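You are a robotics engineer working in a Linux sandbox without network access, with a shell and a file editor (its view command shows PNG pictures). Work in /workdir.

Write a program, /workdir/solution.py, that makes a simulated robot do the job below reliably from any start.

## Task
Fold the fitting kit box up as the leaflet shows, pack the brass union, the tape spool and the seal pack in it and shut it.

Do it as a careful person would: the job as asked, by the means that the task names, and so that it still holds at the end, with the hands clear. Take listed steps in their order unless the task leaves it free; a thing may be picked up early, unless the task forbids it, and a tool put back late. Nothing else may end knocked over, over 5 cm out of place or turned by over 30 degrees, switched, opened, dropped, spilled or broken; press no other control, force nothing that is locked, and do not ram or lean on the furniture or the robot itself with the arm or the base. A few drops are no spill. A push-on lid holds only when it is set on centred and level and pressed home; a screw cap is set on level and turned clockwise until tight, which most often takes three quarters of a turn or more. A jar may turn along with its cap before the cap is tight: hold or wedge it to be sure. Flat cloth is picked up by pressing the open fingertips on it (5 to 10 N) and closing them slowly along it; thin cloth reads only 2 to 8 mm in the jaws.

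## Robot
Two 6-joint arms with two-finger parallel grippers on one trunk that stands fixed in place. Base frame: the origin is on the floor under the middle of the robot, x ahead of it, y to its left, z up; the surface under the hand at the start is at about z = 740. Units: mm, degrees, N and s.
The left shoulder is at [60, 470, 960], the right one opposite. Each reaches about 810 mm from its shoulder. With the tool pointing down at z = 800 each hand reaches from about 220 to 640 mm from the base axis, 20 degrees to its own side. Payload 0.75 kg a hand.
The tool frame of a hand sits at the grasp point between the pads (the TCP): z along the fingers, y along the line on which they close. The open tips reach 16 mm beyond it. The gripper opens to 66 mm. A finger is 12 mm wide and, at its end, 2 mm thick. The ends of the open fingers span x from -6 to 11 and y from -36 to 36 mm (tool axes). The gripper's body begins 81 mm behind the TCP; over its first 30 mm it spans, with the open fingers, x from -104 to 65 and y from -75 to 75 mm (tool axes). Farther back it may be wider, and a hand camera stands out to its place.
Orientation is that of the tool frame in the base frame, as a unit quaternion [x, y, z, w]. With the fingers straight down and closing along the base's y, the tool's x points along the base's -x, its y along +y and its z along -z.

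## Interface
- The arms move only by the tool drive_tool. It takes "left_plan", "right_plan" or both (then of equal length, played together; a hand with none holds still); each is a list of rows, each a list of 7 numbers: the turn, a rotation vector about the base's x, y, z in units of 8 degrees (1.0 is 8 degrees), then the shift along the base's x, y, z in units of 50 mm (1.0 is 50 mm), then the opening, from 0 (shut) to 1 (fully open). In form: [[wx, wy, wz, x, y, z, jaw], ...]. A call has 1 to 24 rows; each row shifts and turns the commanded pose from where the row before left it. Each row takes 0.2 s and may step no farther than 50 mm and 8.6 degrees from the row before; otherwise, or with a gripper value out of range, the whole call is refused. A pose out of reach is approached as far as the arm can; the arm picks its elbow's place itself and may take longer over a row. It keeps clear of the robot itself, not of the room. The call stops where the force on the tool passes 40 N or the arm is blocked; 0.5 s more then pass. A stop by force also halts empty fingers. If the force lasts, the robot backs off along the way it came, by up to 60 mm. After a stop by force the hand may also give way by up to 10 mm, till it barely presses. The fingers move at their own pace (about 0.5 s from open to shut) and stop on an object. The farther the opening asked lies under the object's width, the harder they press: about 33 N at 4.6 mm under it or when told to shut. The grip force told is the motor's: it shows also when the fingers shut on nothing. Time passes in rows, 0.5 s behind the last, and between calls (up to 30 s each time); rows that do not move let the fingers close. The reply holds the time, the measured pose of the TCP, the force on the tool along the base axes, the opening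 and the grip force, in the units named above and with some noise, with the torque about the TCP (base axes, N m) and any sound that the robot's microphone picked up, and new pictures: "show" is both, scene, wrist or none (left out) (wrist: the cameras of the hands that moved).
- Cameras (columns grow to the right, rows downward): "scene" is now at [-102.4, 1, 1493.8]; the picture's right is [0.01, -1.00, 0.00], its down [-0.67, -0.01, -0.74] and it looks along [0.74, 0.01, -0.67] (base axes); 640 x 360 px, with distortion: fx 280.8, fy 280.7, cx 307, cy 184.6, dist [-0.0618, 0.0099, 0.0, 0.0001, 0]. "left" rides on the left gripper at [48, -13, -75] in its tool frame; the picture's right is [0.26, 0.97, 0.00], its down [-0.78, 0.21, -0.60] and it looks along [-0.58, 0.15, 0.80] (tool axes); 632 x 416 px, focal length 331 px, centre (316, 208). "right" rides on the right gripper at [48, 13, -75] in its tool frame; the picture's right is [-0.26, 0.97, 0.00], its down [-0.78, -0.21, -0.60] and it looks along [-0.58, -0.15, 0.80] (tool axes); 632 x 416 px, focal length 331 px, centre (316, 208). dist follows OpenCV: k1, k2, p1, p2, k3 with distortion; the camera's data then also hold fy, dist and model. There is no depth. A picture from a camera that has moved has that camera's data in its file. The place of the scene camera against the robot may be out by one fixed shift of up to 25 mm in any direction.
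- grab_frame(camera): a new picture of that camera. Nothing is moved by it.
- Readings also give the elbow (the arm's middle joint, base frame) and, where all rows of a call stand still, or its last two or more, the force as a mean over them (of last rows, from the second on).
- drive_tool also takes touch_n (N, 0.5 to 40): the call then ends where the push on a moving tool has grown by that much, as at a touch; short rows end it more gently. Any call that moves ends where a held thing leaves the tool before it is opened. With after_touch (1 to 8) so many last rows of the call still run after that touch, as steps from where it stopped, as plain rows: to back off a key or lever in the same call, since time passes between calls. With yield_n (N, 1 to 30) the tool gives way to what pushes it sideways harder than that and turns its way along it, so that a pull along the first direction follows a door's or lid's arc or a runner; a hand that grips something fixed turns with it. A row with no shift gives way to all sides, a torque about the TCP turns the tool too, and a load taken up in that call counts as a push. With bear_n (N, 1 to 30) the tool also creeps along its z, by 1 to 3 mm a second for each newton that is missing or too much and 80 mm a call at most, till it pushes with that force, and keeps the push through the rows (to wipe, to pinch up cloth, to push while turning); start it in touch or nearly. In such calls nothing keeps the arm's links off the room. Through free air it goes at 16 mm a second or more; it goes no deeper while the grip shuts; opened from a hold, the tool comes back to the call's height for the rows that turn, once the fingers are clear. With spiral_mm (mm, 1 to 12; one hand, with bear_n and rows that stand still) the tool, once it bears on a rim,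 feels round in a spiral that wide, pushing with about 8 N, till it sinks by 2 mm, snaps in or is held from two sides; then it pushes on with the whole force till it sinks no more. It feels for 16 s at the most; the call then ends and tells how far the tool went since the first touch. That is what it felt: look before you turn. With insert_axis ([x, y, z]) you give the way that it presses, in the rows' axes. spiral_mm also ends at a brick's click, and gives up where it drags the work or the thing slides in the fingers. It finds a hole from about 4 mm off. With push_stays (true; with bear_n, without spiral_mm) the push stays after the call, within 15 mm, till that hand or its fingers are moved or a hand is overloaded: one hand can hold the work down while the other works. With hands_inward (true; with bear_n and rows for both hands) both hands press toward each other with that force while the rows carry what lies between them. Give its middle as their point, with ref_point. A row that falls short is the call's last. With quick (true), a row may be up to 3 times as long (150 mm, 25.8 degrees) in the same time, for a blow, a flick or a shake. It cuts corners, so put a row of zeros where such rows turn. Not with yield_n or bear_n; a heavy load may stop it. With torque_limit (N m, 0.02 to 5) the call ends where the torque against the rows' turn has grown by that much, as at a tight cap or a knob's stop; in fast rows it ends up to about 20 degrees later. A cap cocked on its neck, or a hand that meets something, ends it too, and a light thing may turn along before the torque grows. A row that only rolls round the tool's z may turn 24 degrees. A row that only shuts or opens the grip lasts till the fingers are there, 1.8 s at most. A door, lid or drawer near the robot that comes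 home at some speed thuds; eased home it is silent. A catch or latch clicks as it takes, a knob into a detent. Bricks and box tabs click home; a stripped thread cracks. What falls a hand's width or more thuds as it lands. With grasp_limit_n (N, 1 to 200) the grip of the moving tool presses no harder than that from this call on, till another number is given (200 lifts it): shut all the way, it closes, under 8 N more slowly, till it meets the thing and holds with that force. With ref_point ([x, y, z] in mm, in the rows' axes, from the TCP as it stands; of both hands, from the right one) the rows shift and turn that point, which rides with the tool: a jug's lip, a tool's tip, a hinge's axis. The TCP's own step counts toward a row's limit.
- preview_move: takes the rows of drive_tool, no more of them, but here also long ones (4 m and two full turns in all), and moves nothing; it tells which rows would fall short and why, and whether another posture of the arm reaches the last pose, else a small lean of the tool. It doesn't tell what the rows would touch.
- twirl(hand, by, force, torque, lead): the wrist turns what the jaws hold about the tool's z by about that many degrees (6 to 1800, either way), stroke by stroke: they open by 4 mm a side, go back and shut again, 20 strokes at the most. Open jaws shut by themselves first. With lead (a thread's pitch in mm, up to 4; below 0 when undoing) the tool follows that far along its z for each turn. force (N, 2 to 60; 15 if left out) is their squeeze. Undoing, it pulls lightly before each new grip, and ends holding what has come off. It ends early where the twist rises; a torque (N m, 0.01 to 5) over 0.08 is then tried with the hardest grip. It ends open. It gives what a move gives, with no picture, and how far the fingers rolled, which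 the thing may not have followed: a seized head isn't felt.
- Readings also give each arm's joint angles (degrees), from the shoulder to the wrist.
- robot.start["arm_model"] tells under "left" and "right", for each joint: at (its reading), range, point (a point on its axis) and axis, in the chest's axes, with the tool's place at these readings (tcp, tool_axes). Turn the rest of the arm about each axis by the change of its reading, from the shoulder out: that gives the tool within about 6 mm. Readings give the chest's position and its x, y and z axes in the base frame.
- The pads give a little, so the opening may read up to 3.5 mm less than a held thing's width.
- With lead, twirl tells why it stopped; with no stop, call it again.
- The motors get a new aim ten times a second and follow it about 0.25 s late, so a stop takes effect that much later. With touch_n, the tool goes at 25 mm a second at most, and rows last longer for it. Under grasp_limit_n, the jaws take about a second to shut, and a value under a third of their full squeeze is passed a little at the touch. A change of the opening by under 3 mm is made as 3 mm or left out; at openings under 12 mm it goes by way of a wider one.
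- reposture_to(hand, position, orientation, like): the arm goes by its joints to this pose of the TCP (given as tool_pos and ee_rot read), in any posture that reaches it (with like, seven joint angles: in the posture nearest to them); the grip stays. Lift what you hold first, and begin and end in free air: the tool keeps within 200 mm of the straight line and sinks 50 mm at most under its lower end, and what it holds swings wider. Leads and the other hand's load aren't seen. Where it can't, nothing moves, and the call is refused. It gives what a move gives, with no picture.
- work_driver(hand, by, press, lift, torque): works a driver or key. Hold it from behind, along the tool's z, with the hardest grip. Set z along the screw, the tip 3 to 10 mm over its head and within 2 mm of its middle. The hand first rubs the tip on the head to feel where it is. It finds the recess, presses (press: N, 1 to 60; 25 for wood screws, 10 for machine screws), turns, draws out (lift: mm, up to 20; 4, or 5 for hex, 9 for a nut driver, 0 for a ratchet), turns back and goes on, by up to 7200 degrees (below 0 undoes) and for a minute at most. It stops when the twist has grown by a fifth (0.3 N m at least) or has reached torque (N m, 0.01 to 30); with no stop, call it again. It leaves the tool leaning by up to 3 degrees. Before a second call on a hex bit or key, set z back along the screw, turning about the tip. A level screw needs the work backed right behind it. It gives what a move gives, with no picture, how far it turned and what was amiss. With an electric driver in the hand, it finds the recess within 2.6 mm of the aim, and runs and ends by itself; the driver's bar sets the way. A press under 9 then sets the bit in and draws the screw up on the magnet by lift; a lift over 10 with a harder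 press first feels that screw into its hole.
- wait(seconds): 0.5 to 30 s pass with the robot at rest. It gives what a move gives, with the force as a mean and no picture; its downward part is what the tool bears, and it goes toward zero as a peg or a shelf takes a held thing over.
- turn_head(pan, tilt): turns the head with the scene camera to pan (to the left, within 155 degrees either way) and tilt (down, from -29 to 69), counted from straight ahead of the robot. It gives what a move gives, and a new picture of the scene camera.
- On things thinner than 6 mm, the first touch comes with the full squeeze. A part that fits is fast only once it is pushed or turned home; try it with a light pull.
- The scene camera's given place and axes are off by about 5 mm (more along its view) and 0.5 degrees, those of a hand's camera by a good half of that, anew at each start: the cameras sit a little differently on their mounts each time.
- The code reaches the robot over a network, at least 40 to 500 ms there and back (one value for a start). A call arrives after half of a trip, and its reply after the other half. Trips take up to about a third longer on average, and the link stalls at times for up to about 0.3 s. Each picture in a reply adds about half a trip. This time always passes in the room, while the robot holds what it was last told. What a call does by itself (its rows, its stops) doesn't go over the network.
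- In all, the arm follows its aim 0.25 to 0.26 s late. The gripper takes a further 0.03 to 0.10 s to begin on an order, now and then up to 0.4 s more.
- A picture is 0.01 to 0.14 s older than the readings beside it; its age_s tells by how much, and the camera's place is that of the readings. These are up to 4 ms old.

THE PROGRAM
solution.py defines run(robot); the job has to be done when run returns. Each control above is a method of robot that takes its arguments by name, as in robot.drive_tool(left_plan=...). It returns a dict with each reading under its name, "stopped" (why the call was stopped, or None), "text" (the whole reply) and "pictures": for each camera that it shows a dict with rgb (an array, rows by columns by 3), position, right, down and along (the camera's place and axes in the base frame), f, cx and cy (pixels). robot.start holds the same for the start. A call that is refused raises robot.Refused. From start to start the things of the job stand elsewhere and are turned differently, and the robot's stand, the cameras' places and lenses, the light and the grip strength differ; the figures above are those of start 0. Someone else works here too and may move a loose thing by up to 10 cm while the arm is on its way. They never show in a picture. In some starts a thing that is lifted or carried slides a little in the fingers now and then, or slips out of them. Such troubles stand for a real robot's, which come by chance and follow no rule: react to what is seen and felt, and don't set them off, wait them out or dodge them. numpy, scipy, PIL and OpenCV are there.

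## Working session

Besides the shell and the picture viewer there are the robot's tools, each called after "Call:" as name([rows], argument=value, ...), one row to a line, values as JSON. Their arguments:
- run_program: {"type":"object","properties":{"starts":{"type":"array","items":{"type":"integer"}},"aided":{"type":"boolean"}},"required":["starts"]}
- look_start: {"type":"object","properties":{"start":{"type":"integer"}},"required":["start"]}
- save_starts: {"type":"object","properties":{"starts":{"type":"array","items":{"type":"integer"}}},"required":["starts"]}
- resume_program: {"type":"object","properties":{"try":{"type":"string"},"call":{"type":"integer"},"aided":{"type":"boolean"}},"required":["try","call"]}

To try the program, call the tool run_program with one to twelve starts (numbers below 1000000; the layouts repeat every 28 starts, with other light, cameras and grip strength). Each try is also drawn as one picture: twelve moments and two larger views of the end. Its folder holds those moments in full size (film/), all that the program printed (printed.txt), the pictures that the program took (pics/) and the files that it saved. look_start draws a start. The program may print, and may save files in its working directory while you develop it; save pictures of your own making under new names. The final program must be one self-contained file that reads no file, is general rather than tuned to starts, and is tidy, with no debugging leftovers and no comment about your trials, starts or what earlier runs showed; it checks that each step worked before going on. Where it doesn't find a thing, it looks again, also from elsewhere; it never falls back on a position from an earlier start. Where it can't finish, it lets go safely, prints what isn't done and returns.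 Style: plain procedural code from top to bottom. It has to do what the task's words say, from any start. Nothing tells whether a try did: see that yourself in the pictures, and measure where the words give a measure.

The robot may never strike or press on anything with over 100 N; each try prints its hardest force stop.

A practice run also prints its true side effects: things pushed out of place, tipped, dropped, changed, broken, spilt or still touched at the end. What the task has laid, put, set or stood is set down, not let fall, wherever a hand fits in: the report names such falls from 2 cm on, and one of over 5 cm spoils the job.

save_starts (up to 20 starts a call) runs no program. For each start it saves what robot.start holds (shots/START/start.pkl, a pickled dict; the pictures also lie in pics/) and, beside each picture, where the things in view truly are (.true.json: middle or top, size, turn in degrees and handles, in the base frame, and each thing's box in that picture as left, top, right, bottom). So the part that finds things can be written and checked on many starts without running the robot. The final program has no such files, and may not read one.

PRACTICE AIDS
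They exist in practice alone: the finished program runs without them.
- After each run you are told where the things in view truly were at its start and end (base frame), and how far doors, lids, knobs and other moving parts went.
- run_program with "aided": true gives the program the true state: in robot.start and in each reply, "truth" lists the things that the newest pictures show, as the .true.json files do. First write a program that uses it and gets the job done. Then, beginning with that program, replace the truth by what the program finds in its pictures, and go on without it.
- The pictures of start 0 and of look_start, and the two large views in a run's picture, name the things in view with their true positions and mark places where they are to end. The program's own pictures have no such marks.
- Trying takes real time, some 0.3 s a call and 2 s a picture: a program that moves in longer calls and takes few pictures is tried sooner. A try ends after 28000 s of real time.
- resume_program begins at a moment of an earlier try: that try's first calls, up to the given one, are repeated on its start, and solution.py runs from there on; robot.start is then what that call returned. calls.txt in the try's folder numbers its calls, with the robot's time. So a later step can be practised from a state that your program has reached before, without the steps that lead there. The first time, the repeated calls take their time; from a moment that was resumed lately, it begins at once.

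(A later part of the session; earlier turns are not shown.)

```bash
cd /workdir; cat src/f_fold.py
```

```text
# ---------------------------------------------------------------- folding

PRESS = 14  # with which one hand holds the box down


def hover(poses):
    """Bring hands to poses over the box (place, axes, jaw), and look at it again, also with the open hands' cameras."""
    for hand, pose in poses.items():
        swing(hand, *pose)
    go(1)
    if look('scene', *[hand for hand, pose in poses.items() if pose[2] == 1]) > 15:
        raise RuntimeError('the box has moved')


def press_on(hand, place, force=PRESS):
    """From above, set the shut fingertips on the card and press."""
    line(hand, np.add(place, 10 * Z), tip=lowest_tip(tip_pose(hand, 'aim')[1]), mm=25)
    line(hand, np.array(place), force=-2 * Z, mm=3)
    line(hand, force=-force * Z, rows=3)


def push(hand, place, force, **how):
    """One hand pushes while the other, which holds the box down, braces it."""
    line(hand, None if place is None else np.array(place, float), force=force, **how)
    rows = len(ARM[hand]['rows']) - len(ARM[OTHER[hand]]['rows'])
    line(OTHER[hand], force=force * [-.6, -.6, 0] - PRESS * Z, rows=max(rows, 1))


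def is_at(goal, mm=10, degrees=4):
    miss = EST['state'][POSE] - goal
    return np.linalg.norm(miss[:2]) < mm and abs(miss[2]) < degrees


def drag_blank(goal):
    """Slide the blank to a pose with a hand pressed on each of its ends, pulling as hard as its friction asks."""
    if is_at(goal):
        return
    spots = {'left': np.array([0, -115 if angle('front') < 5 else -25, 3.0]), 'right': np.array([0, 215, 3.0])}
    leaning, pull = {}, {hand: 6 for hand in SIDE}
    for hand in SIDE:
        outward, lean = lean_for(hand, FRAME['origin'] + FRAME['axes'] @ spots[hand])
        leaning[hand] = tool(outward, lean + 8, 0)
    hover({hand: (spots[hand] + 90 * Z, FRAME['axes'].T @ leaning[hand], 0) for hand in SIDE})
    for hand in SIDE:
        press_on(hand, spots[hand], 9)
    go()
    for _ in range(9):
        start, spots = EST['state'][POSE].copy(), {hand: tip_at(hand) * [1, 1, 0] + 3 * Z for hand in SIDE}
        steps = max(abs(goal - start) / [10, 10, 2.5])
        stage, way = start + (goal - start) * min(6 / steps, 1), {}
        for pose in np.linspace(start, stage, int(min(steps, 6)) + 3)[1:]:
            work_at(*pose)
            for hand in SIDE:
                shift = (spots[hand] - tip_at(hand, 'aim')) * [1, 1, 0]
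                way[hand] = shift / (np.linalg.norm(shift) + .2)
                line(hand, spots[hand], FRAME['axes'].T @ leaning[hand], force=pull[hand] * way[hand] - 9 * Z, mm=99, deg=99)
        for hand in SIDE:
            line(hand, rows=2)
            line(hand, force=-9 * Z, rows=2)
        go()
        for hand in SIDE:
            pull[hand] = np.clip(pull[hand] + .2 * (spots[hand] - tip_at(hand)) @ way[hand], 3, 11)
        EST['state'][POSE] = stage
        look('scene', moved=15)
        for hand in SIDE:
            line(hand, tip_at(hand) * [1, 1, 0] + 3 * Z)
        if is_at(goal, 6, 2):
            break
    withdraw(*SIDE)
    look('scene')
    if not is_at(goal, 15, 6):
        raise RuntimeError('the blank does not slide into place')


def lift_edge(hinge, out, length, force, top):
    """Press the left hand's outer finger against the edge of a flat panel and bend the panel up a little by friction.

    Returns whether there is table in front of that edge.
    """
    edge = hinge + out * length
    line('left', edge + 7 * out + 10 * Z, tip=lowest_tip(tip_pose('left', 'aim')[1], out), mm=20)
    line('left', edge + 6 * out, force=-4 * Z, mm=3)
    go(2)
    level = tip_at('left')[2]
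    if level < -4:
        return False
    hinge, edge = hinge + level * Z, edge + level * Z
    push('left', edge - out, -5 * out - 2 * Z, mm=4)
    push('left', None, -force * out - Z, rows=3)
    for bend in range(4, top + 30, 4):
        c, s = cos_sin(bend)
        push('left', hinge + length * (c * out + s * Z), -force * out + min(bend, 12) / 4 * Z, mm=20)
        if bend >= top:
            go()
            if tip_at('left')[2] - level > length * cos_sin(top - 2)[1]:
                break
    push('left', tip_at('left') + out * (10 + length * (1 - c)), 0 * Z, rows=2)
    go()
    return True


def fold_side(name, pose):
    """Stand up a side wall with the blank at the pose.  Card springs back, so it is bent far over and held there."""
    m = name[1]
    out, holder = m * X, np.array([-50 * m, 35, 3])
    drag_blank(pose)
    hover({'left': ((107 * m, -20, 80), ry(5 * m) @ tool(90, 20 - 5 * m, 180), 1),
           'right': (holder + 90 * Z, tool(-90, 27, 180), 0)})
    press_on('right', holder)
    go()
    if angle(name) < 10:
        if not lift_edge(np.array([81.5 * m, -20, 0]), out, 51, 14, 28):
            pose[0] += 25
            raise RuntimeError('the blank lies too near the edge of the table')
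        expect(name, 12, 8)
        look('left', 'scene')
    line('left', np.array([140 * m, -20, 8]), tip=lowest_tip(tip_pose('left', 'aim')[1], out), mm=10)
    line('left', np.array([139 * m, -20, 1]), mm=4)
    push('left', (131 * m, -20, 1), -5 * out, mm=4)
    for bend, force in ((20, 10), (32, 10), (45, 8), (60, 6), (75, 5), (90, 4.5)):
        c, s = cos_sin(bend)
        push('left', (m * (83 + 51 * c), -20, 51 * s - np.interp(bend, [20, 90], [8, 13])), -force * out, mm=6)
    for bend, force in ((105, 4.5), (120, 4.5), (135, 4.5), (150, 12 - m)):
        c, s = cos_sin(bend)
        push('left', (m * (81.5 + 38 * c + 1.5 * s), -20, 1.5 + 38 * s - 1.5 * c), force * (c * Z - s * out), mm=6, rows=3)
    go()
    wait(8)
    push('left', (112 * m, -20, 45), 0 * Z, mm=10)
    line('left', np.array([100 * m, -50, 100]))
    withdraw(*SIDE)
    expect(name, 90)
    for e in (-1, 1):
        expect(('ear', m, e), -19, 6)
    look('scene', moved=8, hinges=[name])
    return angle(name) > 78


def fold_ear(name):
    """Grip an ear of a side wall from above and turn it in."""
    _, m, e = name
    hand = 'left' if e < 0 else 'right'
    hinge, holder = np.array([81.5 * m, 78.1 * e, 0]), np.array([0, -110 * e, 3])

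    def grip(bend, roll):
        return hinge + rz(m * e * bend) @ [0, 39 * e, 31], rz(m * e * bend) @ tool(90 * e, 0, roll)

    def in_range(first, roll):
        joints = [solve(hand, *grip(bend, roll)) for bend in np.linspace(first, 154, 9)]
        return all(q is not None and abs(q[5]) < 169 for q in joints) and abs(np.diff(joints, axis=0)).max() < 90

    drag_blank(HOME)
    ways = [(first, roll) for first in range(-25, 30, 5) for roll in (0, 180) if in_range(first, roll)]
    first, roll = ways[0] if ways else (0, 0)
    first = max(first, angle(name) - 5)
    place, axes = grip(first, roll)
    hover({hand: (place + 65 * Z, axes, 1), OTHER[hand]: (holder + 110 * Z, tool(90 * e, 20, 180), 0)})
    press_on(OTHER[hand], holder)
    line(hand, place, mm=12)
    go()
    line(hand, jaw=0, rows=3)
    go(1)
    if ARM[hand]['width'] > 1:
        for bend in np.linspace(first, 154, 22)[1:]:
            line(hand, *grip(bend, roll), deg=8.5)
        go()
        wait(9)
        for bend in np.linspace(154, 90, 8)[1:]:
            line(hand, *grip(bend, roll), force=-2 * m * X - Z, deg=10)
        line(hand, rows=2)
        expect(name, 90)
    line(hand, jaw=.35, force=0 * Z, rows=3)
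    withdraw(*SIDE)
    look('scene', moved=8, hinges=[name])
    return angle(name) > 75


def across(tilt):
    """Tool axes of the left hand with its jaws across the front wall."""
    return tool(90, tilt, -90)


INNER_FINGER, OUTER_FINGER = (3.5, 33 * np.sign(across(0)[1, 1]), 16), (3.5, -33 * np.sign(across(0)[1, 1]), 16)


def raise_front():
    """Stand up the front wall and bend its top over."""
    if angle('front') < 8:
        lift_edge(np.array([0, -81.5, 0]), -Y, 106.9, 9, 44)
        expect('front', 13, 6)
        expect('top', 4)
        look('left', 'scene')
    line('left', np.array([0, -215, 60]), across(35), jaw=0, tip=INNER_FINGER)
    line('left', np.array([0, -195, 10]), across(50))
    line('left', np.array([0, -170, 10]), mm=15)
    for bend in range(20, 91, 10):
        c, s = cos_sin(bend)
        push('left', (0, -83 - 82 * c, 1.5 + 82 * s), 2.5 * (s * Y + c * Z), mm=20)
    push('left', None, 2.5 * Y, jaw=.85, rows=7)
    for bend in range(10, 91, 10):
        (c, s), arm = cos_sin(bend), np.interp(bend, [0, 40], [33, 40])
        push('left', (0, -81.5 + arm * s - 1.5 * c, 52.5 + arm * c + 1.5 * s), 6 * (c * Y - s * Z),
             axes=across(50 - bend / 9), mm=8)
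    go()
    wait(3)
    push('left', (0, -58, 78), 0 * Z, mm=8)
    go()


def roll_inner_wall():
    """With one finger behind the front wall, the other one turns the inner wall down into the box."""
    for bend in range(0, 91, 10):
        (c, s), tilt = cos_sin(bend), np.interp(bend, [0, 30, 60, 90], [40, 25, 12, 0])
        y = -74.7 + 33 * c + 1.5 * s
        push('left', (0, y - 1, 52.5 - 33 * s + 1.5 * c), -5 * c * Z, axes=across(tilt),
             jaw=(y + 83) / cos_sin(tilt)[0] / 66, mm=6)
        if bend in (0, 30, 60, 90):
            go(1)


def pinch_inner_wall():
    """Pinch both walls low down and rock them, so that the tabs ride over the floor.  Returns whether they lie together."""
    line('left', tip=OUTER_FINGER)
    for _ in range(4):
        push('left', (0, -84, 14), 0 * Z, jaw=min(ARM['left']['width'] + 8, 34) / 66, axes=across(0), rows=3)
        go(1)
        push('left', None, 0 * Z, jaw=max(ARM['left']['width'] - 8, 8) / 66, grip=0, rows=3)
        go(1)
        if ARM['left']['width'] < 10.5:
            break
        rock = .8 * np.degrees(np.arctan((ARM['left']['width'] - 8) / 38))
        push('left', (0, -83, 14), 0 * Z, axes=across(rock), deg=2, grip=0)
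        go(1)
    together = 5 < ARM['left']['width'] < 10.5
    push('left', (0, -90, 14), 0 * Z, jaw=.4, axes=across(0), rows=5)
    go(1)
    return together


def lock_tabs():
    """Slide down the lightly pinched walls, then press on their top, till both tabs have clicked."""
    rise('right', 120)
    line('left', np.array([0, -79, 20]), tip=PAD_END, rows=3)
    line('left', jaw=0, rows=5)
    go(2, grasp_limit_n=14)
    for force in (10, 15, 20, 25):
        line('left', np.array([0, -79, 18]), force=-force * Z, rows=2)
        go(1)
        if LINK['clicks'] > 1 or tip_at('left')[2] < 9:
            break
    line('left', tip_at('left'), force=0 * Z, rows=2)
    line('left', rows=2)
    line('left', jaw=.4, rows=3)
    swing('right', (0, 200, 150), tip_pose('right', 'aim')[1], 0)
    go(1, grasp_limit_n=200)
    rise('left', 72)
    swing('left', (0, -77, 75), tool(90, 0, 180), 0)
    for x in (0, 45, -45):
        line('left', np.array([x, -77, 70]), force=0 * Z, rows=3)
        line('left', np.array([x, -77, 55]), mm=5)
        line('left', force=-20 * Z, rows=5)
        go(2)
        if LINK['clicks'] > 1:
            break
        rise('left', 70)


def fold_front():
    holder = np.array([0, 38, 3])
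    drag_blank(HOME)
    hover({'left': ((0, -165, 80 if angle('front') < 8 else 125), across(10), 1),
           'right': (holder + 110 * Z, tool(-90, 27, 180), 0)})
    press_on('right', holder)
    go()
    raise_front()
    roll_inner_wall()
    if pinch_inner_wall():
        lock_tabs()
    withdraw(*SIDE)
    walls = ('front', 'top', 'inner')
    for name in walls:
        expect(name, 90, 1)
    look('scene', moved=8, hinges=() if LINK['clicks'] else walls)
    return LINK['clicks'] > 0


def lid_axes(bend):
    """Along and across a panel that is bent up by this much about an axis along x."""
    c, s = cos_sin(bend)
    return np.array([0, c, s]), np.array([0, -s, c])


def axes_from(z, x):
    return np.array([x, np.cross(z, x), z]).T


BACK_HINGE = np.array([0, 81.5, 1.5])


def tip_tray(pitch, **how):
    """The left hand, which grips the front wall, tips the box about its front edge."""
    line('left', [0, -83, min(pitch, 4)] + rx(pitch) @ [0, 5, 12], rx(pitch) @ across(0), **how)


def hold_tray():
    """Grip the front wall with the left hand, slide the box to where both hands reach it and press it on the table."""
    if not 5 < ARM['left']['width'] < 11:
        hover({'left': ((0, -78, 85), across(0), 1)})
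        line('left', jaw=.45)
        tip_tray(0, mm=15)
        line('left', jaw=0, rows=3)
        go(1)
        if not 5 < ARM['left']['width'] < 11:
            raise RuntimeError('the hand has missed the front wall')
    if not is_at(HOME, 8, 2.5):
        place, axes = tip_pose('left')
        line('left', force=0 * Z, rows=2)
        work_at(*HOME)
        line('left', place + 2 * Z, axes, mm=8, deg=2)
        go(2)
        EST['state'][POSE] = HOME
        look('scene', moved=8)
        line('left', *tip_pose('left'))
    line('left', force=-PRESS * Z, rows=2)
    go()


def release_tray():
    line('left', force=0 * Z, rows=2)
    line('left', rows=2)
    line('left', jaw=.45, rows=3)
    withdraw(*SIDE, height=230)
    park(*SIDE)


def raise_back():
    """Tip the box so that the right hand gets under the lid, then set it down and push the lid upright."""
    def under(pitch, bend):
        along, inward = lid_axes(bend)
        return -83 * Y + rx(pitch) @ (BACK_HINGE + 150 * along - 2 * inward + 83 * Y)

    hold_tray()
    swing('right', (0, 330, 260), tool(-90, 60, 90), 0)
    line('right', np.array([0, 370, 170]), tool(-90, 80, 90))
    go()
    for pitch in range(5, 41, 5):
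        tip_tray(pitch, force=0 * Z)
    go()
    line('right', under(40, -9))
    go()
    for pitch in range(35, -1, -5):
        tip_tray(pitch)
        line('right', under(pitch, np.interp(pitch, [0, 40], [65, -9])), mm=99)
    line('left', force=-PRESS * Z, rows=2)
    go()
    for bend in (73, 80, 86, 90):
        line('right', under(0, bend), force=1.5 * lid_axes(bend)[1])
    go()
    wait(8)
    for bend in (75, 60, 45, 30):
        line('right', under(0, bend), force=0 * Z)
    line('right', under(0, 30) + [0, 130, 30])
    line('right', np.array([0, 360, 200]), tool(-90, 55, 90), jaw=1)
    go()
    expect('back', 38)
    expect('lid', 6, 4)
    look('scene', moved=5, hinges=['back'])
    return angle('back') > 30


def lid_slope():
    """The angle under which the middle of the lid is seen from the back wall's hinge."""
    return angle('back') + .7 * angle('lid')


def fold_wing(name):
    """Grip a wing from the lid's end and bend it over."""
    m, (c, s) = name[1], cos_sin(15)

    def grip(bend, slope, depth=166):
        along, inward = lid_axes(slope)
        out = m * X * cos_sin(bend)[0] + inward * cos_sin(bend)[1]
        return BACK_HINGE + 77 * m * X + depth * along + 32 * out, axes_from(-c * along - s * out, c * out - s * along)

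    hold_tray()
    first, raised = (0, 60) if m > 0 else (20, 50)
    hover({'right': (grip(0, lid_slope() + 2, 275)[0], grip(first, lid_slope() + 2)[1], 1)})
    slope = lid_slope() + 2
    line('right', grip(angle(name), slope)[0], mm=25)
    line('right', jaw=0, rows=3)
    go(1)
    gripped = ARM['right']['width'] > 1
    if gripped:
        for bend in np.linspace(max(first, angle(name)), 135, 18)[1:]:
            line('right', *grip(bend, np.interp(bend, [0, 60], [slope, raised])), deg=8.5)
        go()
        wait(8)
        for t in np.linspace(0, 1, 7)[1:]:
            line('right', *grip(135 - 54 * t, raised + (slope - raised) * t), deg=10)
        expect(name, 78, 6)
    line('right', jaw=.4, rows=3)
    line('right', tip_at('right', 'aim') + 110 * lid_axes(slope)[0], mm=25)
    go()
    expect('lid', 0, 2)
    look('scene', hinges=[name])
    return gripped and angle(name) > 55


def crease_wing(name):
    """Pinch wing and lid together from both sides of their crease, so that the wing stays turned in."""
    m, (c, s) = name[1], cos_sin(15)

    def pinch(bend, slope, depth=163, back=0):
        (along, inward), (half_c, half_s) = lid_axes(slope), cos_sin(bend / 2)
        middle = half_c * inward - half_s * m * X
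        return (BACK_HINGE + 77 * m * X + depth * along + middle * (31 * half_s - 1.5 * half_c - back),
                axes_from(s * middle - c * along, -c * middle - s * along), (62 * half_c + 3 * half_s) / 66)

    hold_tray()
    hover({'right': (*pinch(78, lid_slope(), 270, 8)[:2], 1)})
    slope = lid_slope()
    line('right', *pinch(78, slope, 163, 8)[:2], tip=(-1.5, 0, 16), mm=25)
    line('right', *pinch(78, slope), rows=2)
    line('right', *pinch(83, 62), mm=15)
    for bend in np.linspace(83, 165, 10)[1:]:
        line('right', *pinch(bend, 62), rows=2)
    go(1)
    pinched = ARM['right']['width'] > 4
    wait(8)
    for bend in np.linspace(165, 85, 6)[1:]:
        line('right', *pinch(bend, 62))
    line('right', *pinch(85, slope, 163, 8)[:2], jaw=1)
    line('right', pinch(85, slope, 270, 8)[0], mm=25)
    go()
    expect(name, 94)
    return pinched


def fold_flap():
    def grip(bend, slope, reach=22):
        out = lid_axes(slope + bend)[0]
        return BACK_HINGE + 204 * lid_axes(slope)[0] + reach * out, axes_from(-out, X)

    hold_tray()
    hover({'right': (*grip(angle('flap'), lid_slope(), 75), 1)})
    slope, first = lid_slope(), angle('flap')
    line('right', *grip(first, slope), mm=25)
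    line('right', jaw=0, rows=3)
    go(1)
    gripped, last = ARM['right']['width'] > 1, first
    if gripped:
        for bend in np.linspace(first, 108, 16)[1:]:
            line('right', *grip(bend, slope), deg=8.5)
        go()
        wait(9)
        for last in np.linspace(108, 65, 7)[1:]:
            line('right', *grip(last, slope), deg=8.5)
        expect('flap', 62, 6)
    line('right', jaw=.4, rows=3)
    line('right', *grip(last, slope, 75), mm=25)
    go()
    return gripped
```

Call:
run_program(starts=[14,25,9,6,7,8,11,23], aided=true)

```text
start 14: the program ran to its end; ended at 745 s after 317 calls; force stops 0; side effects: none; picture: runs/059_start14/film.png
truly, at the start (base frame, mm): fitting kit box middle [450.0, -3.0, 741.0], turned 157.0 degrees; brass union middle [643.0, 214.0, 752.0], turned -119.0 degrees; fitting kit box inside top [450.0, -4.0, 743.0], turned 157.0 degrees; tape spool middle [505.0, 273.0, 749.0], turned -129.0 degrees; seal pack middle [468.0, -439.0, 751.0], turned -145.0 degrees; fitting kit box right lid wing middle [278.0, -160.0, 741.0], turned to 0.0 degrees (shut 90.0, open 0.0); fitting kit box right back ear middle [310.0, -58.0, 741.0], turned to 0.0 degrees (shut 90.0, open 0.0); fitting kit box back wall middle [408.0, -101.0, 741.0], turned to -0.0 degrees (shut 90.0, open 0.0); fitting kit box lid middle [368.0, -195.0, 741.0], turned to -0.0 degrees (shut 90.0, open 0.0); fitting kit box right front ear middle [395.0, 138.0, 741.0], turned to -0.0 degrees (shut 90.0, open 0.0); fitting kit box right side middle [352.0, 40.0, 741.0], turned to -0.0 degrees (shut 90.0, open 0.0); fitting kit box lid flap middle [329.0, -284.0, 741.0], turned to 0.0 degrees (shut 90.0, open 0.0);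 fitting kit box left lid wing middle [455.0, -236.0, 741.0], turned to 0.0 degrees (shut 90.0, open 0.0); fitting kit box left back ear middle [507.0, -143.0, 741.0], turned to 0.0 degrees (shut 90.0, open 0.0); fitting kit box front wall middle [493.0, 96.0, 741.0], turned to -0.0 degrees (shut 90.0, open 0.0); fitting kit box wall top middle [504.0, 123.0, 741.0], turned to -0.0 degrees (shut 90.0, open 0.0)
truly, at the end (base frame, mm): fitting kit box middle [391.0, 14.0, 741.0], turned -177.0 degrees; brass union middle [359.0, 44.0, 755.0], turned 166.0 degrees; fitting kit box inside top [391.0, 13.0, 743.0], turned -177.0 degrees; tape spool middle [420.0, 46.0, 752.0], turned 168.0 degrees; seal pack middle [363.0, -24.0, 754.0], turned -90.0 degrees; fitting kit box wall top middle [388.0, 93.0, 793.0], turned to 88.2 degrees (shut 90.0, open 0.0); fitting kit box front wall middle [388.0, 96.0, 767.0], turned to 89.4 degrees (shut 90.0, open 0.0); fitting kit box inner wall middle [388.0, 89.0, 768.0], turned to 91.0 degrees (shut 90.0, open 0.0); fitting kit box back wall middle [395.0, -68.0, 767.0], turned to 87.7 degrees (shut 90.0, open 0.0); fitting kit box lid middle [392.0, 7.0, 789.0], turned to 94.8 degrees (shut 90.0, open 0.0); fitting kit box right side middle [310.0, 11.0, 767.0], turned to 89.7 degrees (shut 90.0, open 0.0); fitting kit box right lid wing middle [316.0, 6.0, 769.0], turned to 93.4 degrees (shut 90.0, open 0.0); fitting kit box left side middle [473.0, 18.0, 767.0], turned to 89.7 degrees (shut 90.0, open 0.0)
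truly, parts that move: fitting kit box right lid wing turns from 90 (shut) to 0 (open) degrees: 0 at the start, 0 to 157.9 on the way, 93.4 at the end; fitting kit box right back ear turns from 90 (shut) to 0 (open) degrees: 0 at the start, -37.9 to 153.1 on the way, 89.5 at the end; fitting kit box back wall turns from 90 (shut) to 0 (open) degrees: -0 at the start, -2.6 to 90.5 on the way, 87.7 at the end; fitting kit box lid turns from 90 (shut) to 0 (open) degrees: -0 at the start, -2.1 to 94.8 on the way, 94.8 at the end; fitting kit box right front ear turns from 90 (shut) to 0 (open) degrees: -0 at the start, -38 to 153.7 on the way, 89.6 at the end; fitting kit box right side turns from 90 (shut) to 0 (open) degrees: -0 at the start, -0 to 149.2 on the way, 89.7 at the end; fitting kit box lid flap turns from 90 (shut) to 0 (open) degrees: 0 at the start, -11.2 to 129.3 on the way, 85 at the end; fitting kit box left lid wing turns from 90 (shut) to 0 (open) degrees: 0 at the start, 0 to 154.7 on the way, 89.1 at the end
The box is folded, packed and shut.

start 25: the program ran to its end; ended at 839 s after 344 calls; force stops 0; side effects: none; picture: runs/059_start25/film.png
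truly, at the start (base frame, mm): fitting kit box middle [485.0, 13.0, 741.0], turned 168.0 degrees; brass union middle [369.0, 277.0, 752.0], turned -63.0 degrees; fitting kit box inside top [485.0, 11.0, 743.0], turned 168.0 degrees; tape spool middle [674.0, 222.0, 749.0], turned -153.0 degrees; seal pack middle [389.0, -405.0, 751.0], turned 72.0 degrees; fitting kit box right lid wing middle [348.0, -176.0, 741.0], turned to 0.0 degrees (shut 90.0, open 0.0); fitting kit box right back ear middle [359.0, -70.0, 741.0], turned to 0.0 degrees (shut 90.0, open 0.0); fitting kit box lid middle [443.0, -192.0, 741.0], turned to 0.0 degrees (shut 90.0, open 0.0); fitting kit box back wall middle [464.0, -92.0, 741.0], turned to -0.0 degrees (shut 90.0, open 0.0); fitting kit box right side middle [380.0, 34.0, 741.0], turned to -0.0 degrees (shut 90.0, open 0.0); fitting kit box lid flap middle [424.0, -288.0, 741.0], turned to 0.0 degrees (shut 90.0, open 0.0); fitting kit box left lid wing middle [537.0, -215.0, 741.0], turned to 0.0 degrees (shut 90.0, open 0.0); fitting kit box right front ear middle [402.0, 140.0, 741.0], turned to -0.0 degrees (shut 90.0, open 0.0); fitting kit box left back ear middle [569.0, -113.0, 741.0], turned to 0.0 degrees (shut 90.0, open 0.0); fitting kit box left side middle [590.0, -9.0, 741.0], turned to -0.0 degrees (shut 90.0, open 0.0); fitting kit box front wall middle [507.0, 118.0, 741.0], turned to -0.0 degrees (shut 90.0, open 0.0)
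truly, at the end (base frame, mm): fitting kit box middle [394.0, 15.0, 741.0], turned -177.0 degrees; brass union middle [364.0, 45.0, 755.0], turned -130.0 degrees; fitting kit box inside top [395.0, 13.0, 743.0], turned -177.0 degrees; tape spool middle [424.0, 48.0, 752.0], turned 133.0 degrees; seal pack middle [366.0, -22.0, 754.0], turned 92.0 degrees; fitting kit box wall top middle [391.0, 93.0, 793.0], turned to 86.5 degrees (shut 90.0, open 0.0); fitting kit box front wall middle [391.0, 96.0, 767.0], turned to 89.4 degrees (shut 90.0, open 0.0); fitting kit box inner wall middle [391.0, 89.0, 768.0], turned to 92.6 degrees (shut 90.0, open 0.0); fitting kit box back wall middle [398.0, -68.0, 767.0], turned to 87.7 degrees (shut 90.0, open 0.0); fitting kit box lid middle [395.0, 8.0, 789.0], turned to 94.7 degrees (shut 90.0, open 0.0); fitting kit box right side middle [313.0, 11.0, 767.0], turned to 89.7 degrees (shut 90.0, open 0.0); fitting kit box left side middle [476.0, 18.0, 767.0], turned to 89.7 degrees (shut 90.0, open 0.0); box leaflet middle [760.0, -79.0, 873.0], turned -99.0 degrees
truly, parts that move: fitting kit box right lid wing turns from 90 (shut) to 0 (open) degrees: 0 at the start, 0 to 156.5 on the way, 90.9 at the end; fitting kit box right back ear turns from 90 (shut) to 0 (open) degrees: 0 at the start, -47.9 to 154.2 on the way, 89.5 at the end; fitting kit box lid turns from 90 (shut) to 0 (open) degrees: 0 at the start, -2.5 to 94.7 on the way, 94.7 at the end; fitting kit box back wall turns from 90 (shut) to 0 (open) degrees: -0 at the start, -2.7 to 90.5 on the way, 87.7 at the end; fitting kit box right side turns from 90 (shut) to 0 (open) degrees: -0 at the start, -0 to 151.8 on the way, 89.7 at the end; fitting kit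 box lid flap turns from 90 (shut) to 0 (open) degrees: 0 at the start, -14.4 to 123.5 on the way, 85.1 at the end; fitting kit box left lid wing turns from 90 (shut) to 0 (open) degrees: 0 at the start, 0 to 154.4 on the way, 88 at the end; fitting kit box right front ear turns from 90 (shut) to 0 (open) degrees: -0 at the start, -48 to 153.7 on the way, 89.6 at the end
The box is folded, packed and shut.

start 9: the program ran to its end; ended at 803 s after 334 calls; force stops 0; side effects: none; picture: runs/059_start9/film.png
truly, at the start (base frame, mm): fitting kit box middle [426.0, 31.0, 741.0], turned -162.0 degrees; brass union middle [550.0, 282.0, 752.0], turned -83.0 degrees; fitting kit box inside top [426.0, 30.0, 743.0], turned -162.0 degrees; tape spool middle [458.0, 366.0, 749.0], turned 126.0 degrees; seal pack middle [653.0, -314.0, 751.0], turned 31.0 degrees; fitting kit box right side middle [324.0, -1.0, 741.0], turned to -0.0 degrees (shut 90.0, open 0.0); fitting kit box right back ear middle [356.0, -103.0, 741.0], turned to 0.0 degrees (shut 90.0, open 0.0); fitting kit box inner wall middle [376.0, 188.0, 741.0], turned to -0.0 degrees (shut 90.0, open 0.0); fitting kit box wall top middle [384.0, 161.0, 741.0], turned to -0.0 degrees (shut 90.0, open 0.0); fitting kit box front wall middle [393.0, 133.0, 741.0], turned to -0.0 degrees (shut 90.0, open 0.0); fitting kit box right front ear middle [291.0, 101.0, 741.0], turned to -0.0 degrees (shut 90.0, open 0.0); fitting kit box right lid wing middle [398.0, -201.0, 741.0], turned to 0.0 degrees (shut 90.0, open 0.0); fitting kit box back wall middle [458.0, -71.0, 741.0], turned to -0.0 degrees (shut 90.0, open 0.0); fitting kit box left front ear middle [495.0, 166.0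, 741.0], turned to -0.0 degrees (shut 90.0, open 0.0); fitting kit box lid middle [489.0, -168.0, 741.0], turned to 0.0 degrees (shut 90.0, open 0.0); fitting kit box left side middle [528.0, 64.0, 741.0], turned to -0.0 degrees (shut 90.0, open 0.0)
truly, at the end (base frame, mm): fitting kit box middle [384.0, 12.0, 741.0], turned -179.0 degrees; brass union middle [353.0, 42.0, 755.0], turned -151.0 degrees; fitting kit box inside top [384.0, 10.0, 743.0], turned -179.0 degrees; tape spool middle [413.0, 46.0, 752.0], turned 47.0 degrees; seal pack middle [355.0, -24.0, 754.0], turned 92.0 degrees; fitting kit box wall top middle [383.0, 90.0, 792.0], turned to 92.0 degrees (shut 90.0, open 0.0); fitting kit box front wall middle [382.0, 94.0, 767.0], turned to 89.4 degrees (shut 90.0, open 0.0); fitting kit box inner wall middle [383.0, 86.0, 767.0], turned to 87.2 degrees (shut 90.0, open 0.0); fitting kit box back wall middle [386.0, -71.0, 767.0], turned to 87.6 degrees (shut 90.0, open 0.0); fitting kit box lid middle [384.0, 5.0, 791.0], turned to 93.3 degrees (shut 90.0, open 0.0); fitting kit box right side middle [303.0, 10.0, 767.0], turned to 89.7 degrees (shut 90.0, open 0.0); fitting kit box left side middle [466.0, 14.0, 767.0], turned to 89.7 degrees (shut 90.0, open 0.0)
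truly, parts that move: fitting kit box right side turns from 90 (shut) to 0 (open) degrees: -0 at the start, -0 to 152 on the way, 89.7 at the end; fitting kit box right back ear turns from 90 (shut) to 0 (open) degrees: 0 at the start, -48.6 to 153.6 on the way, 89.5 at the end; fitting kit box inner wall turns from 90 (shut) to 0 (open) degrees: -0 at the start, -0 to 110.2 on the way, 87.2 at the end; fitting kit box wall top turns from 90 (shut) to 0 (open) degrees: -0 at the start, -0 to 96.6 on the way, 92 at the end; fitting kit box front wall turns from 90 (shut) to 0 (open) degrees: -0 at the start, -0.1 to 90.5 on the way, 89.4 at the end; fitting kit box right front ear turns from 90 (shut) to 0 (open) degrees: -0 at the start, -48.6 to 153.7 on the way, 89.6 at the end; fitting kit box right lid wing turns from 90 (shut) to 0 (open) degrees: 0 at the start, 0 to 164.2 on the way, 96 at the end; fitting kit box back wall turns from 90 (shut) to 0 (open) degrees: -0 at the start, -2.8 to 90.5 on the way, 87.6 at the end
The box is folded, packed and shut.

start 6: the program ran to its end; ended at 759 s after 308 calls; force stops 0; side effects: none; picture: runs/059_start6/film.png
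truly, at the start (base frame, mm): fitting kit box middle [352.0, 32.0, 741.0], turned -25.0 degrees; brass union middle [537.0, 477.0, 752.0], turned -135.0 degrees; fitting kit box inside top [352.0, 33.0, 743.0], turned -25.0 degrees; tape spool middle [256.0, 415.0, 749.0], turned 82.0 degrees; seal pack middle [468.0, -232.0, 751.0], turned 146.0 degrees; fitting kit box front wall middle [306.0, -65.0, 741.0], turned to -0.0 degrees (shut 90.0, open 0.0); fitting kit box left side middle [255.0, 77.0, 741.0], turned to -0.0 degrees (shut 90.0, open 0.0); fitting kit box left front ear middle [209.0, -20.0, 741.0], turned to -0.0 degrees (shut 90.0, open 0.0); fitting kit box wall top middle [294.0, -91.0, 741.0], turned to -0.0 degrees (shut 90.0, open 0.0); fitting kit box inner wall middle [282.0, -117.0, 741.0], turned to 0.0 degrees (shut 90.0, open 0.0); fitting kit box right side middle [449.0, -14.0, 741.0], turned to -0.0 degrees (shut 90.0, open 0.0); fitting kit box back wall middle [397.0, 129.0, 741.0], turned to -0.0 degrees (shut 90.0, open 0.0); fitting kit box right front ear middle [403.0, -111.0, 741.0], turned to -0.0 degrees (shut 90.0, open 0.0); fitting kit box left back ear middle [300.0, 174.0, 741.0], turned to 0.0 degrees (shut 90.0, open 0.0); fitting kit box right back ear middle [494.0, 83.0, 741.0], turned to 0.0 degrees (shut 90.0, open 0.0); fitting kit box left lid wing middle [354.0, 265.0, 741.0], turned to 0.0 degrees (shut 90.0, open 0.0)
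truly, at the end (base frame, mm): tape spool middle [431.0, 27.0, 752.0], turned 7.0 degrees; fitting kit box wall top middle [396.0, -87.0, 793.0], turned to 88.9 degrees (shut 90.0, open 0.0); fitting kit box front wall middle [395.0, -90.0, 767.0], turned to 89.4 degrees (shut 90.0, open 0.0); fitting kit box inner wall middle [396.0, -83.0, 767.0], turned to 90.3 degrees (shut 90.0, open 0.0); fitting kit box back wall middle [404.0, 74.0, 767.0], turned to 87.7 degrees (shut 90.0, open 0.0); fitting kit box lid middle [400.0, -2.0, 789.0], turned to 94.7 degrees (shut 90.0, open 0.0); fitting kit box left side middle [318.0, -4.0, 767.0], turned to 89.7 degrees (shut 90.0, open 0.0); fitting kit box right side middle [481.0, -13.0, 767.0], turned to 89.7 degrees (shut 90.0, open 0.0); box leaflet middle [761.0, 196.0, 873.0], turned -70.0 degrees
truly, parts that move: fitting kit box front wall turns from 90 (shut) to 0 (open) degrees: -0 at the start, -0.1 to 90.5 on the way, 89.4 at the end; fitting kit box left side turns from 90 (shut) to 0 (open) degrees: -0 at the start, -0 to 153.6 on the way, 89.7 at the end; fitting kit box left front ear turns from 90 (shut) to 0 (open) degrees: -0 at the start, -54.4 to 153.7 on the way, 89.6 at the end; fitting kit box wall top turns from 90 (shut) to 0 (open) degrees: -0 at the start, -0 to 90.6 on the way, 88.9 at the end; fitting kit box inner wall turns from 90 (shut) to 0 (open) degrees: 0 at the start, -0.1 to 109.8 on the way, 90.3 at the end; fitting kit box right side turns from 90 (shut) to 0 (open) degrees: -0 at the start, -0 to 148.2 on the way, 89.7 at the end; fitting kit box back wall turns from 90 (shut) to 0 (open) degrees: -0 at the start, -2.7 to 90.5 on the way, 87.7 at the end; fitting kit box right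 front ear turns from 90 (shut) to 0 (open) degrees: -0 at the start, -33.5 to 153.5 on the way, 89.6 at the end
The box is folded, packed and shut.

start 7: the program ran to its end; ended at 722 s after 316 calls; force stops 0; side effects: none; picture: runs/059_start7/film.png
truly, at the start (base frame, mm): fitting kit box middle [367.0, 135.0, 741.0], turned -174.0 degrees; brass union middle [359.0, 409.0, 752.0], turned -1.0 degrees; fitting kit box inside top [367.0, 133.0, 743.0], turned -174.0 degrees; tape spool middle [556.0, 307.0, 749.0], turned -176.0 degrees; seal pack middle [288.0, -223.0, 751.0], turned -32.0 degrees; fitting kit box right back ear middle [273.0, 17.0, 741.0], turned to 0.0 degrees (shut 90.0, open 0.0); fitting kit box right lid wing middle [295.0, -87.0, 741.0], turned to 0.0 degrees (shut 90.0, open 0.0); fitting kit box back wall middle [379.0, 28.0, 741.0], turned to -0.0 degrees (shut 90.0, open 0.0); fitting kit box lid middle [390.0, -73.0, 741.0], turned to 0.0 degrees (shut 90.0, open 0.0); fitting kit box right side middle [260.0, 123.0, 741.0], turned to -0.0 degrees (shut 90.0, open 0.0); fitting kit box inner wall middle [348.0, 299.0, 741.0], turned to -0.0 degrees (shut 90.0, open 0.0); fitting kit box wall top middle [352.0, 270.0, 741.0], turned to -0.0 degrees (shut 90.0, open 0.0); fitting kit box front wall middle [355.0, 242.0, 741.0], turned to -0.0 degrees (shut 90.0, open 0.0); fitting kit box right front ear middle [248.0, 230.0, 741.0], turned to -0.0 degrees (shut 90.0, open 0.0); fitting kit box lid flap middle [401.0, -170.0, 741.0], turned to 0.0 degrees (shut 90.0, open 0.0); fitting kit box left front ear middle [461.0, 254.0, 741.0], turned to -0.0 degrees (shut 90.0, open 0.0)
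truly, at the end (base frame, mm): fitting kit box middle [392.0, 13.0, 741.0], turned -178.0 degrees; brass union middle [362.0, 44.0, 755.0], turned -75.0 degrees; fitting kit box inside top [392.0, 12.0, 743.0], turned -178.0 degrees; tape spool middle [419.0, 44.0, 752.0], turned 111.0 degrees; seal pack middle [364.0, -23.0, 754.0], turned 91.0 degrees; fitting kit box wall top middle [389.0, 92.0, 793.0], turned to 88.3 degrees (shut 90.0, open 0.0); fitting kit box front wall middle [389.0, 95.0, 767.0], turned to 89.4 degrees (shut 90.0, open 0.0); fitting kit box inner wall middle [389.0, 88.0, 768.0], turned to 90.9 degrees (shut 90.0, open 0.0); fitting kit box back wall middle [396.0, -69.0, 767.0], turned to 87.7 degrees (shut 90.0, open 0.0); fitting kit box lid middle [393.0, 6.0, 790.0], turned to 94.5 degrees (shut 90.0, open 0.0); fitting kit box right side middle [311.0, 10.0, 767.0], turned to 89.7 degrees (shut 90.0, open 0.0); fitting kit box left side middle [474.0, 17.0, 767.0], turned to 89.7 degrees (shut 90.0, open 0.0); box leaflet middle [737.0, 93.0, 873.0], turned -81.0 degrees
truly, parts that move: fitting kit box right back ear turns from 90 (shut) to 0 (open) degrees: 0 at the start, -41.3 to 153.8 on the way, 89.5 at the end; fitting kit box right lid wing turns from 90 (shut) to 0 (open) degrees: 0 at the start, 0 to 159.4 on the way, 94.5 at the end; fitting kit box back wall turns from 90 (shut) to 0 (open) degrees: -0 at the start, -2.7 to 90.5 on the way, 87.7 at the end; fitting kit box lid turns from 90 (shut) to 0 (open) degrees: 0 at the start, -1.4 to 94.5 on the way, 94.5 at the end; fitting kit box right side turns from 90 (shut) to 0 (open) degrees: -0 at the start, -0 to 150.1 on the way, 89.7 at the end; fitting kit box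 inner wall turns from 90 (shut) to 0 (open) degrees: -0 at the start, -0 to 106.7 on the way, 90.9 at the end; fitting kit box wall top turns from 90 (shut) to 0 (open) degrees: -0 at the start, -0 to 90.3 on the way, 88.3 at the end; fitting kit box front wall turns from 90 (shut) to 0 (open) degrees: -0 at the start, -0.1 to 90.5 on the way, 89.4 at the end
The box is folded, packed and shut.

start 8: the program ran to its end; ended at 956 s after 373 calls; force stops 0; side effects: none; picture: runs/059_start8/film.png
truly, at the start (base frame, mm): fitting kit box middle [484.0, 187.0, 741.0], turned -172.0 degrees; brass union middle [583.0, 369.0, 752.0], turned -75.0 degrees; fitting kit box inside top [484.0, 185.0, 743.0], turned -172.0 degrees; tape spool middle [448.0, 462.0, 749.0], turned 77.0 degrees; seal pack middle [502.0, -245.0, 751.0], turned 122.0 degrees; fitting kit box right lid wing middle [417.0, -37.0, 741.0], turned to 0.0 degrees (shut 90.0, open 0.0); fitting kit box right back ear middle [392.0, 66.0, 741.0], turned to 0.0 degrees (shut 90.0, open 0.0); fitting kit box lid middle [512.0, -21.0, 741.0], turned to 0.0 degrees (shut 90.0, open 0.0); fitting kit box back wall middle [499.0, 81.0, 741.0], turned to -0.0 degrees (shut 90.0, open 0.0); fitting kit box lid flap middle [526.0, -117.0, 741.0], turned to 0.0 degrees (shut 90.0, open 0.0); fitting kit box right side middle [378.0, 172.0, 741.0], turned to -0.0 degrees (shut 90.0, open 0.0); fitting kit box right front ear middle [363.0, 279.0, 741.0], turned to -0.0 degrees (shut 90.0, open 0.0); fitting kit box inner wall middle [461.0, 350.0, 741.0], turned to -0.0 degrees (shut 90.0, open 0.0); fitting kit box wall top middle [465.0, 322.0, 741.0], turned to -0.0 degrees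 (shut 90.0, open 0.0); fitting kit box front wall middle [469.0, 293.0, 741.0], turned to -0.0 degrees (shut 90.0, open 0.0); fitting kit box left lid wing middle [609.0, -11.0, 741.0], turned to 0.0 degrees (shut 90.0, open 0.0)
truly, at the end (base frame, mm): fitting kit box middle [382.0, 16.0, 741.0], turned -180.0 degrees; brass union middle [348.0, 48.0, 755.0], turned -166.0 degrees; fitting kit box inside top [382.0, 14.0, 743.0], turned -180.0 degrees; tape spool middle [412.0, 49.0, 752.0], turned -13.0 degrees; seal pack middle [351.0, -24.0, 754.0], turned -90.0 degrees; fitting kit box wall top middle [381.0, 95.0, 793.0], turned to 89.0 degrees (shut 90.0, open 0.0); fitting kit box front wall middle [381.0, 98.0, 767.0], turned to 89.4 degrees (shut 90.0, open 0.0); fitting kit box inner wall middle [381.0, 91.0, 767.0], turned to 90.2 degrees (shut 90.0, open 0.0); fitting kit box back wall middle [382.0, -67.0, 767.0], turned to 87.7 degrees (shut 90.0, open 0.0); fitting kit box lid middle [382.0, 9.0, 790.0], turned to 94.5 degrees (shut 90.0, open 0.0); fitting kit box right side middle [300.0, 15.0, 767.0], turned to 89.7 degrees (shut 90.0, open 0.0); fitting kit box left side middle [463.0, 17.0, 767.0], turned to 89.7 degrees (shut 90.0, open 0.0)
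truly, parts that move: fitting kit box right lid wing turns from 90 (shut) to 0 (open) degrees: 0 at the start, 0 to 158.2 on the way, 93.8 at the end; fitting kit box right back ear turns from 90 (shut) to 0 (open) degrees: 0 at the start, -39.1 to 153.4 on the way, 89.5 at the end; fitting kit box lid turns from 90 (shut) to 0 (open) degrees: 0 at the start, -2.4 to 94.5 on the way, 94.5 at the end; fitting kit box back wall turns from 90 (shut) to 0 (open) degrees: -0 at the start, -2.7 to 90.5 on the way, 87.7 at the end; fitting kit box lid flap turns from 90 (shut) to 0 (open) degrees: 0 at the start, -14.3 to 129.5 on the way, 85.2 at the end; fitting kit box right side turns from 90 (shut) to 0 (open) degrees: -0 at the start, -0 to 149.5 on the way, 89.7 at the end; fitting kit box right front ear turns from 90 (shut) to 0 (open) degrees: -0 at the start, -39.2 to 154.1 on the way, 89.6 at the end; fitting kit box inner wall turns from 90 (shut) to 0 (open) degrees: -0 at the start, -1.6 to 107.1 on the way, 90.2 at the end
The box is folded, packed and shut.

start 11: the program ran to its end; ended at 569 s after 220 calls; force stops 0; side effects: none; picture: runs/059_start11/film.png
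truly, at the start (base frame, mm): fitting kit box middle [400.0, -36.0, 741.0], turned -26.0 degrees; brass union middle [524.0, 330.0, 752.0], turned 76.0 degrees; fitting kit box inside top [401.0, -34.0, 743.0], turned -26.0 degrees; tape spool middle [330.0, 307.0, 749.0], turned -154.0 degrees; seal pack middle [425.0, -298.0, 751.0], turned 44.0 degrees; fitting kit box front wall middle [354.0, -133.0, 741.0], turned to -0.0 degrees (shut 90.0, open 0.0); fitting kit box wall top middle [341.0, -159.0, 741.0], turned to -0.0 degrees (shut 90.0, open 0.0); fitting kit box inner wall middle [329.0, -184.0, 741.0], turned to 0.0 degrees (shut 90.0, open 0.0); fitting kit box left front ear middle [257.0, -87.0, 741.0], turned to -0.0 degrees (shut 90.0, open 0.0); fitting kit box left side middle [303.0, 10.0, 741.0], turned to -0.0 degrees (shut 90.0, open 0.0); fitting kit box left lid wing middle [405.0, 198.0, 741.0], turned to 0.0 degrees (shut 90.0, open 0.0); fitting kit box right front ear middle [450.0, -179.0, 741.0], turned to -0.0 degrees (shut 90.0, open 0.0); fitting kit box lid flap middle [533.0, 241.0, 741.0], turned to 0.0 degrees (shut 90.0, open 0.0); fitting kit box right side middle [497.0, -82.0, 741.0], turned to -0.0 degrees (shut 90.0, open 0.0); fitting kit box lid middle [490.0, 153.0, 741.0], turned to 0.0 degrees (shut 90.0, open 0.0); fitting kit box back wall middle [446.0, 61.0, 741.0], turned to -0.0 degrees (shut 90.0, open 0.0)
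truly, at the end (base frame, mm): fitting kit box middle [446.0, -97.0, 741.0], turned -96.0 degrees; brass union middle [525.0, 388.0, 752.0], turned 75.0 degrees; fitting kit box inside top [448.0, -97.0, 743.0], turned -96.0 degrees; tape spool middle [342.0, 456.0, 749.0], turned -154.0 degrees; seal pack middle [494.0, -306.0, 751.0], turned 43.0 degrees; fitting kit box right side middle [437.0, -178.0, 767.0], turned to 89.4 degrees (shut 90.0, open 0.0); fitting kit box right front ear middle [362.0, -140.0, 767.0], turned to 89.6 degrees (shut 90.0, open 0.0)
truly, parts that move: fitting kit box front wall turns from 90 (shut) to 0 (open) degrees: -0 at the start, -0.1 to 90.5 on the way, 89.5 at the end; fitting kit box wall top turns from 90 (shut) to 0 (open) degrees: -0 at the start, -0 to 97.4 on the way, 80.6 at the end; fitting kit box inner wall turns from 90 (shut) to 0 (open) degrees: 0 at the start, -0.1 to 112.5 on the way, 98.5 at the end; fitting kit box left front ear turns from 90 (shut) to 0 (open) degrees: -0 at the start, -40.4 to 153.5 on the way, 89.6 at the end; fitting kit box left side turns from 90 (shut) to 0 (open) degrees: -0 at the start, -0 to 149.8 on the way, 88.9 at the end; fitting kit box left lid wing turns from 90 (shut) to 0 (open) degrees: 0 at the start, 0 to 0.4 on the way, 0.3 at the end; fitting kit box right front ear turns from 90 (shut) to 0 (open) degrees: -0 at the start, -42.9 to 153.4 on the way, 89.6 at the end; fitting kit box lid flap turns from 90 (shut) to 0 (open) degrees: 0 at the start, 0 to 0.1 on the way, 0.1 at the end
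Stopped, because the box is not in sight, or not in the shape it should have.  Not done: folding and locking the front wall; folding the back wall, the wings and the flap; packing the parts; shutting the lid.

start 23: the program ran to its end; ended at 906 s after 401 calls; force stops 0; side effects: none; picture: runs/059_start23/film.png
truly, at the start (base frame, mm): fitting kit box middle [440.0, 42.0, 741.0], turned -156.0 degrees; brass union middle [359.0, 323.0, 752.0], turned -166.0 degrees; fitting kit box inside top [441.0, 41.0, 743.0], turned -156.0 degrees; tape spool middle [517.0, 305.0, 749.0], turned -76.0 degrees; seal pack middle [341.0, -443.0, 751.0], turned 48.0 degrees; fitting kit box inner wall middle [373.0, 192.0, 741.0], turned to -0.0 degrees (shut 90.0, open 0.0); fitting kit box wall top middle [384.0, 166.0, 741.0], turned to -0.0 degrees (shut 90.0, open 0.0); fitting kit box front wall middle [396.0, 140.0, 741.0], turned to -0.0 degrees (shut 90.0, open 0.0); fitting kit box right side middle [342.0, -2.0, 741.0], turned to -0.0 degrees (shut 90.0, open 0.0); fitting kit box right front ear middle [298.0, 97.0, 741.0], turned to -0.0 degrees (shut 90.0, open 0.0); fitting kit box right back ear middle [386.0, -99.0, 741.0], turned to 0.0 degrees (shut 90.0, open 0.0); fitting kit box left front ear middle [494.0, 184.0, 741.0], turned to -0.0 degrees (shut 90.0, open 0.0); fitting kit box right lid wing middle [438.0, -191.0, 741.0], turned to 0.0 degrees (shut 90.0, open 0.0); fitting kit box back wall middle [484.0, -56.0, 741.0], turned to -0.0 degrees (shut 90.0, open 0.0); fitting kit box left side middle [538.0, 86.0, 741.0], turned to -0.0 degrees (shut 90.0, open 0.0); fitting kit box lid middle [525.0, -149.0, 741.0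], turned to 0.0 degrees (shut 90.0, open 0.0)
truly, at the end (base frame, mm): fitting kit box middle [387.0, 19.0, 741.0], turned -177.0 degrees; brass union middle [357.0, 58.0, 755.0], turned 119.0 degrees; fitting kit box inside top [387.0, 18.0, 743.0], turned -177.0 degrees; tape spool middle [358.0, 26.0, 768.0], turned -179.0 degrees; seal pack middle [359.0, -17.0, 754.0], turned 93.0 degrees; fitting kit box wall top middle [382.0, 98.0, 793.0], turned to 89.5 degrees (shut 90.0, open 0.0); fitting kit box front wall middle [382.0, 101.0, 767.0], turned to 89.4 degrees (shut 90.0, open 0.0); fitting kit box inner wall middle [382.0, 94.0, 767.0], turned to 89.7 degrees (shut 90.0, open 0.0); fitting kit box back wall middle [391.0, -63.0, 767.0], turned to 87.4 degrees (shut 90.0, open 0.0); fitting kit box lid middle [387.0, 12.0, 795.0], turned to 91.1 degrees (shut 90.0, open 0.0); fitting kit box right lid wing middle [312.0, 12.0, 775.0], turned to 94.7 degrees (shut 90.0, open 0.0); fitting kit box right side middle [305.0, 15.0, 767.0], turned to 89.2 degrees (shut 90.0, open 0.0); fitting kit box left side middle [468.0, 24.0, 767.0], turned to 89.7 degrees (shut 90.0, open 0.0)
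truly, parts that move: fitting kit box inner wall turns from 90 (shut) to 0 (open) degrees: -0 at the start, -0 to 111 on the way, 89.7 at the end; fitting kit box wall top turns from 90 (shut) to 0 (open) degrees: -0 at the start, -0 to 96.9 on the way, 89.5 at the end; fitting kit box front wall turns from 90 (shut) to 0 (open) degrees: -0 at the start, -0.1 to 90.5 on the way, 89.4 at the end; fitting kit box right side turns from 90 (shut) to 0 (open) degrees: -0 at the start, -0 to 152.2 on the way, 89.2 at the end; fitting kit box right front ear turns from 90 (shut) to 0 (open) degrees: -0 at the start, -49.4 to 154.1 on the way, 89.6 at the end; fitting kit box right back ear turns from 90 (shut) to 0 (open) degrees: 0 at the start, -49.4 to 153.9 on the way, 89.4 at the end; fitting kit box left front ear turns from 90 (shut) to 0 (open) degrees: -0 at the start, -53.1 to 153.5 on the way, 89.6 at the end; fitting kit box right lid wing turns from 90 (shut) to 0 (open) degrees: 0 at the start, 0 to 160.5 on the way, 94.7 at the end
The box is folded, packed and shut.
```

```bash
cd /workdir; cat dev/ex.sh dev/lg.sh; dev/ex.sh 059; ls runs/059_start11; wc -l runs/059_start11/log.txt
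```

```text
#!/bin/bash
# exceptions and stops with context
for d in runs/$1*; do echo "### $d"; grep -A1 "STOP.*force\|STOP.*block" $d/log.txt | grep -v "^--" | sed 's/(the readings.*//; s/stopped in row//; s/the force on the tool passed its limit at//' | cut -c1-150; grep "^EXC" $d/log.txt | grep -v "stopped in" | cut -c1-110;  done
#!/bin/bash
# lg.sh run from to
awk -v a=$2 -v b=$3 '{ if (match($0,/^#[0-9]+/)) n=substr($0,2,RLENGTH-1)+0; if (n>=a && n<=b) print }' runs/$1/log.txt | grep -v "park:\|calibrate:\|withdraw:.*g[0-9]*$" | sed 's/(the readings.*//; s/; the commanded pose.*//' | cut -c1-${4:-150}
### runs/059_start11
EXC fold_front RuntimeError('the box is not in sight, or not in the shape it should have')
### runs/059_start14
### runs/059_start23
### runs/059_start25
### runs/059_start6
### runs/059_start7
### runs/059_start8
EXC move_aside RuntimeError('the seal pack is not firmly in the hand')
### runs/059_start9
calls.txt
film
film.png
log.txt
pics
printed.txt
shots.pkl
snaps.pkl
solution.py
254 runs/059_start11/log.txt
```

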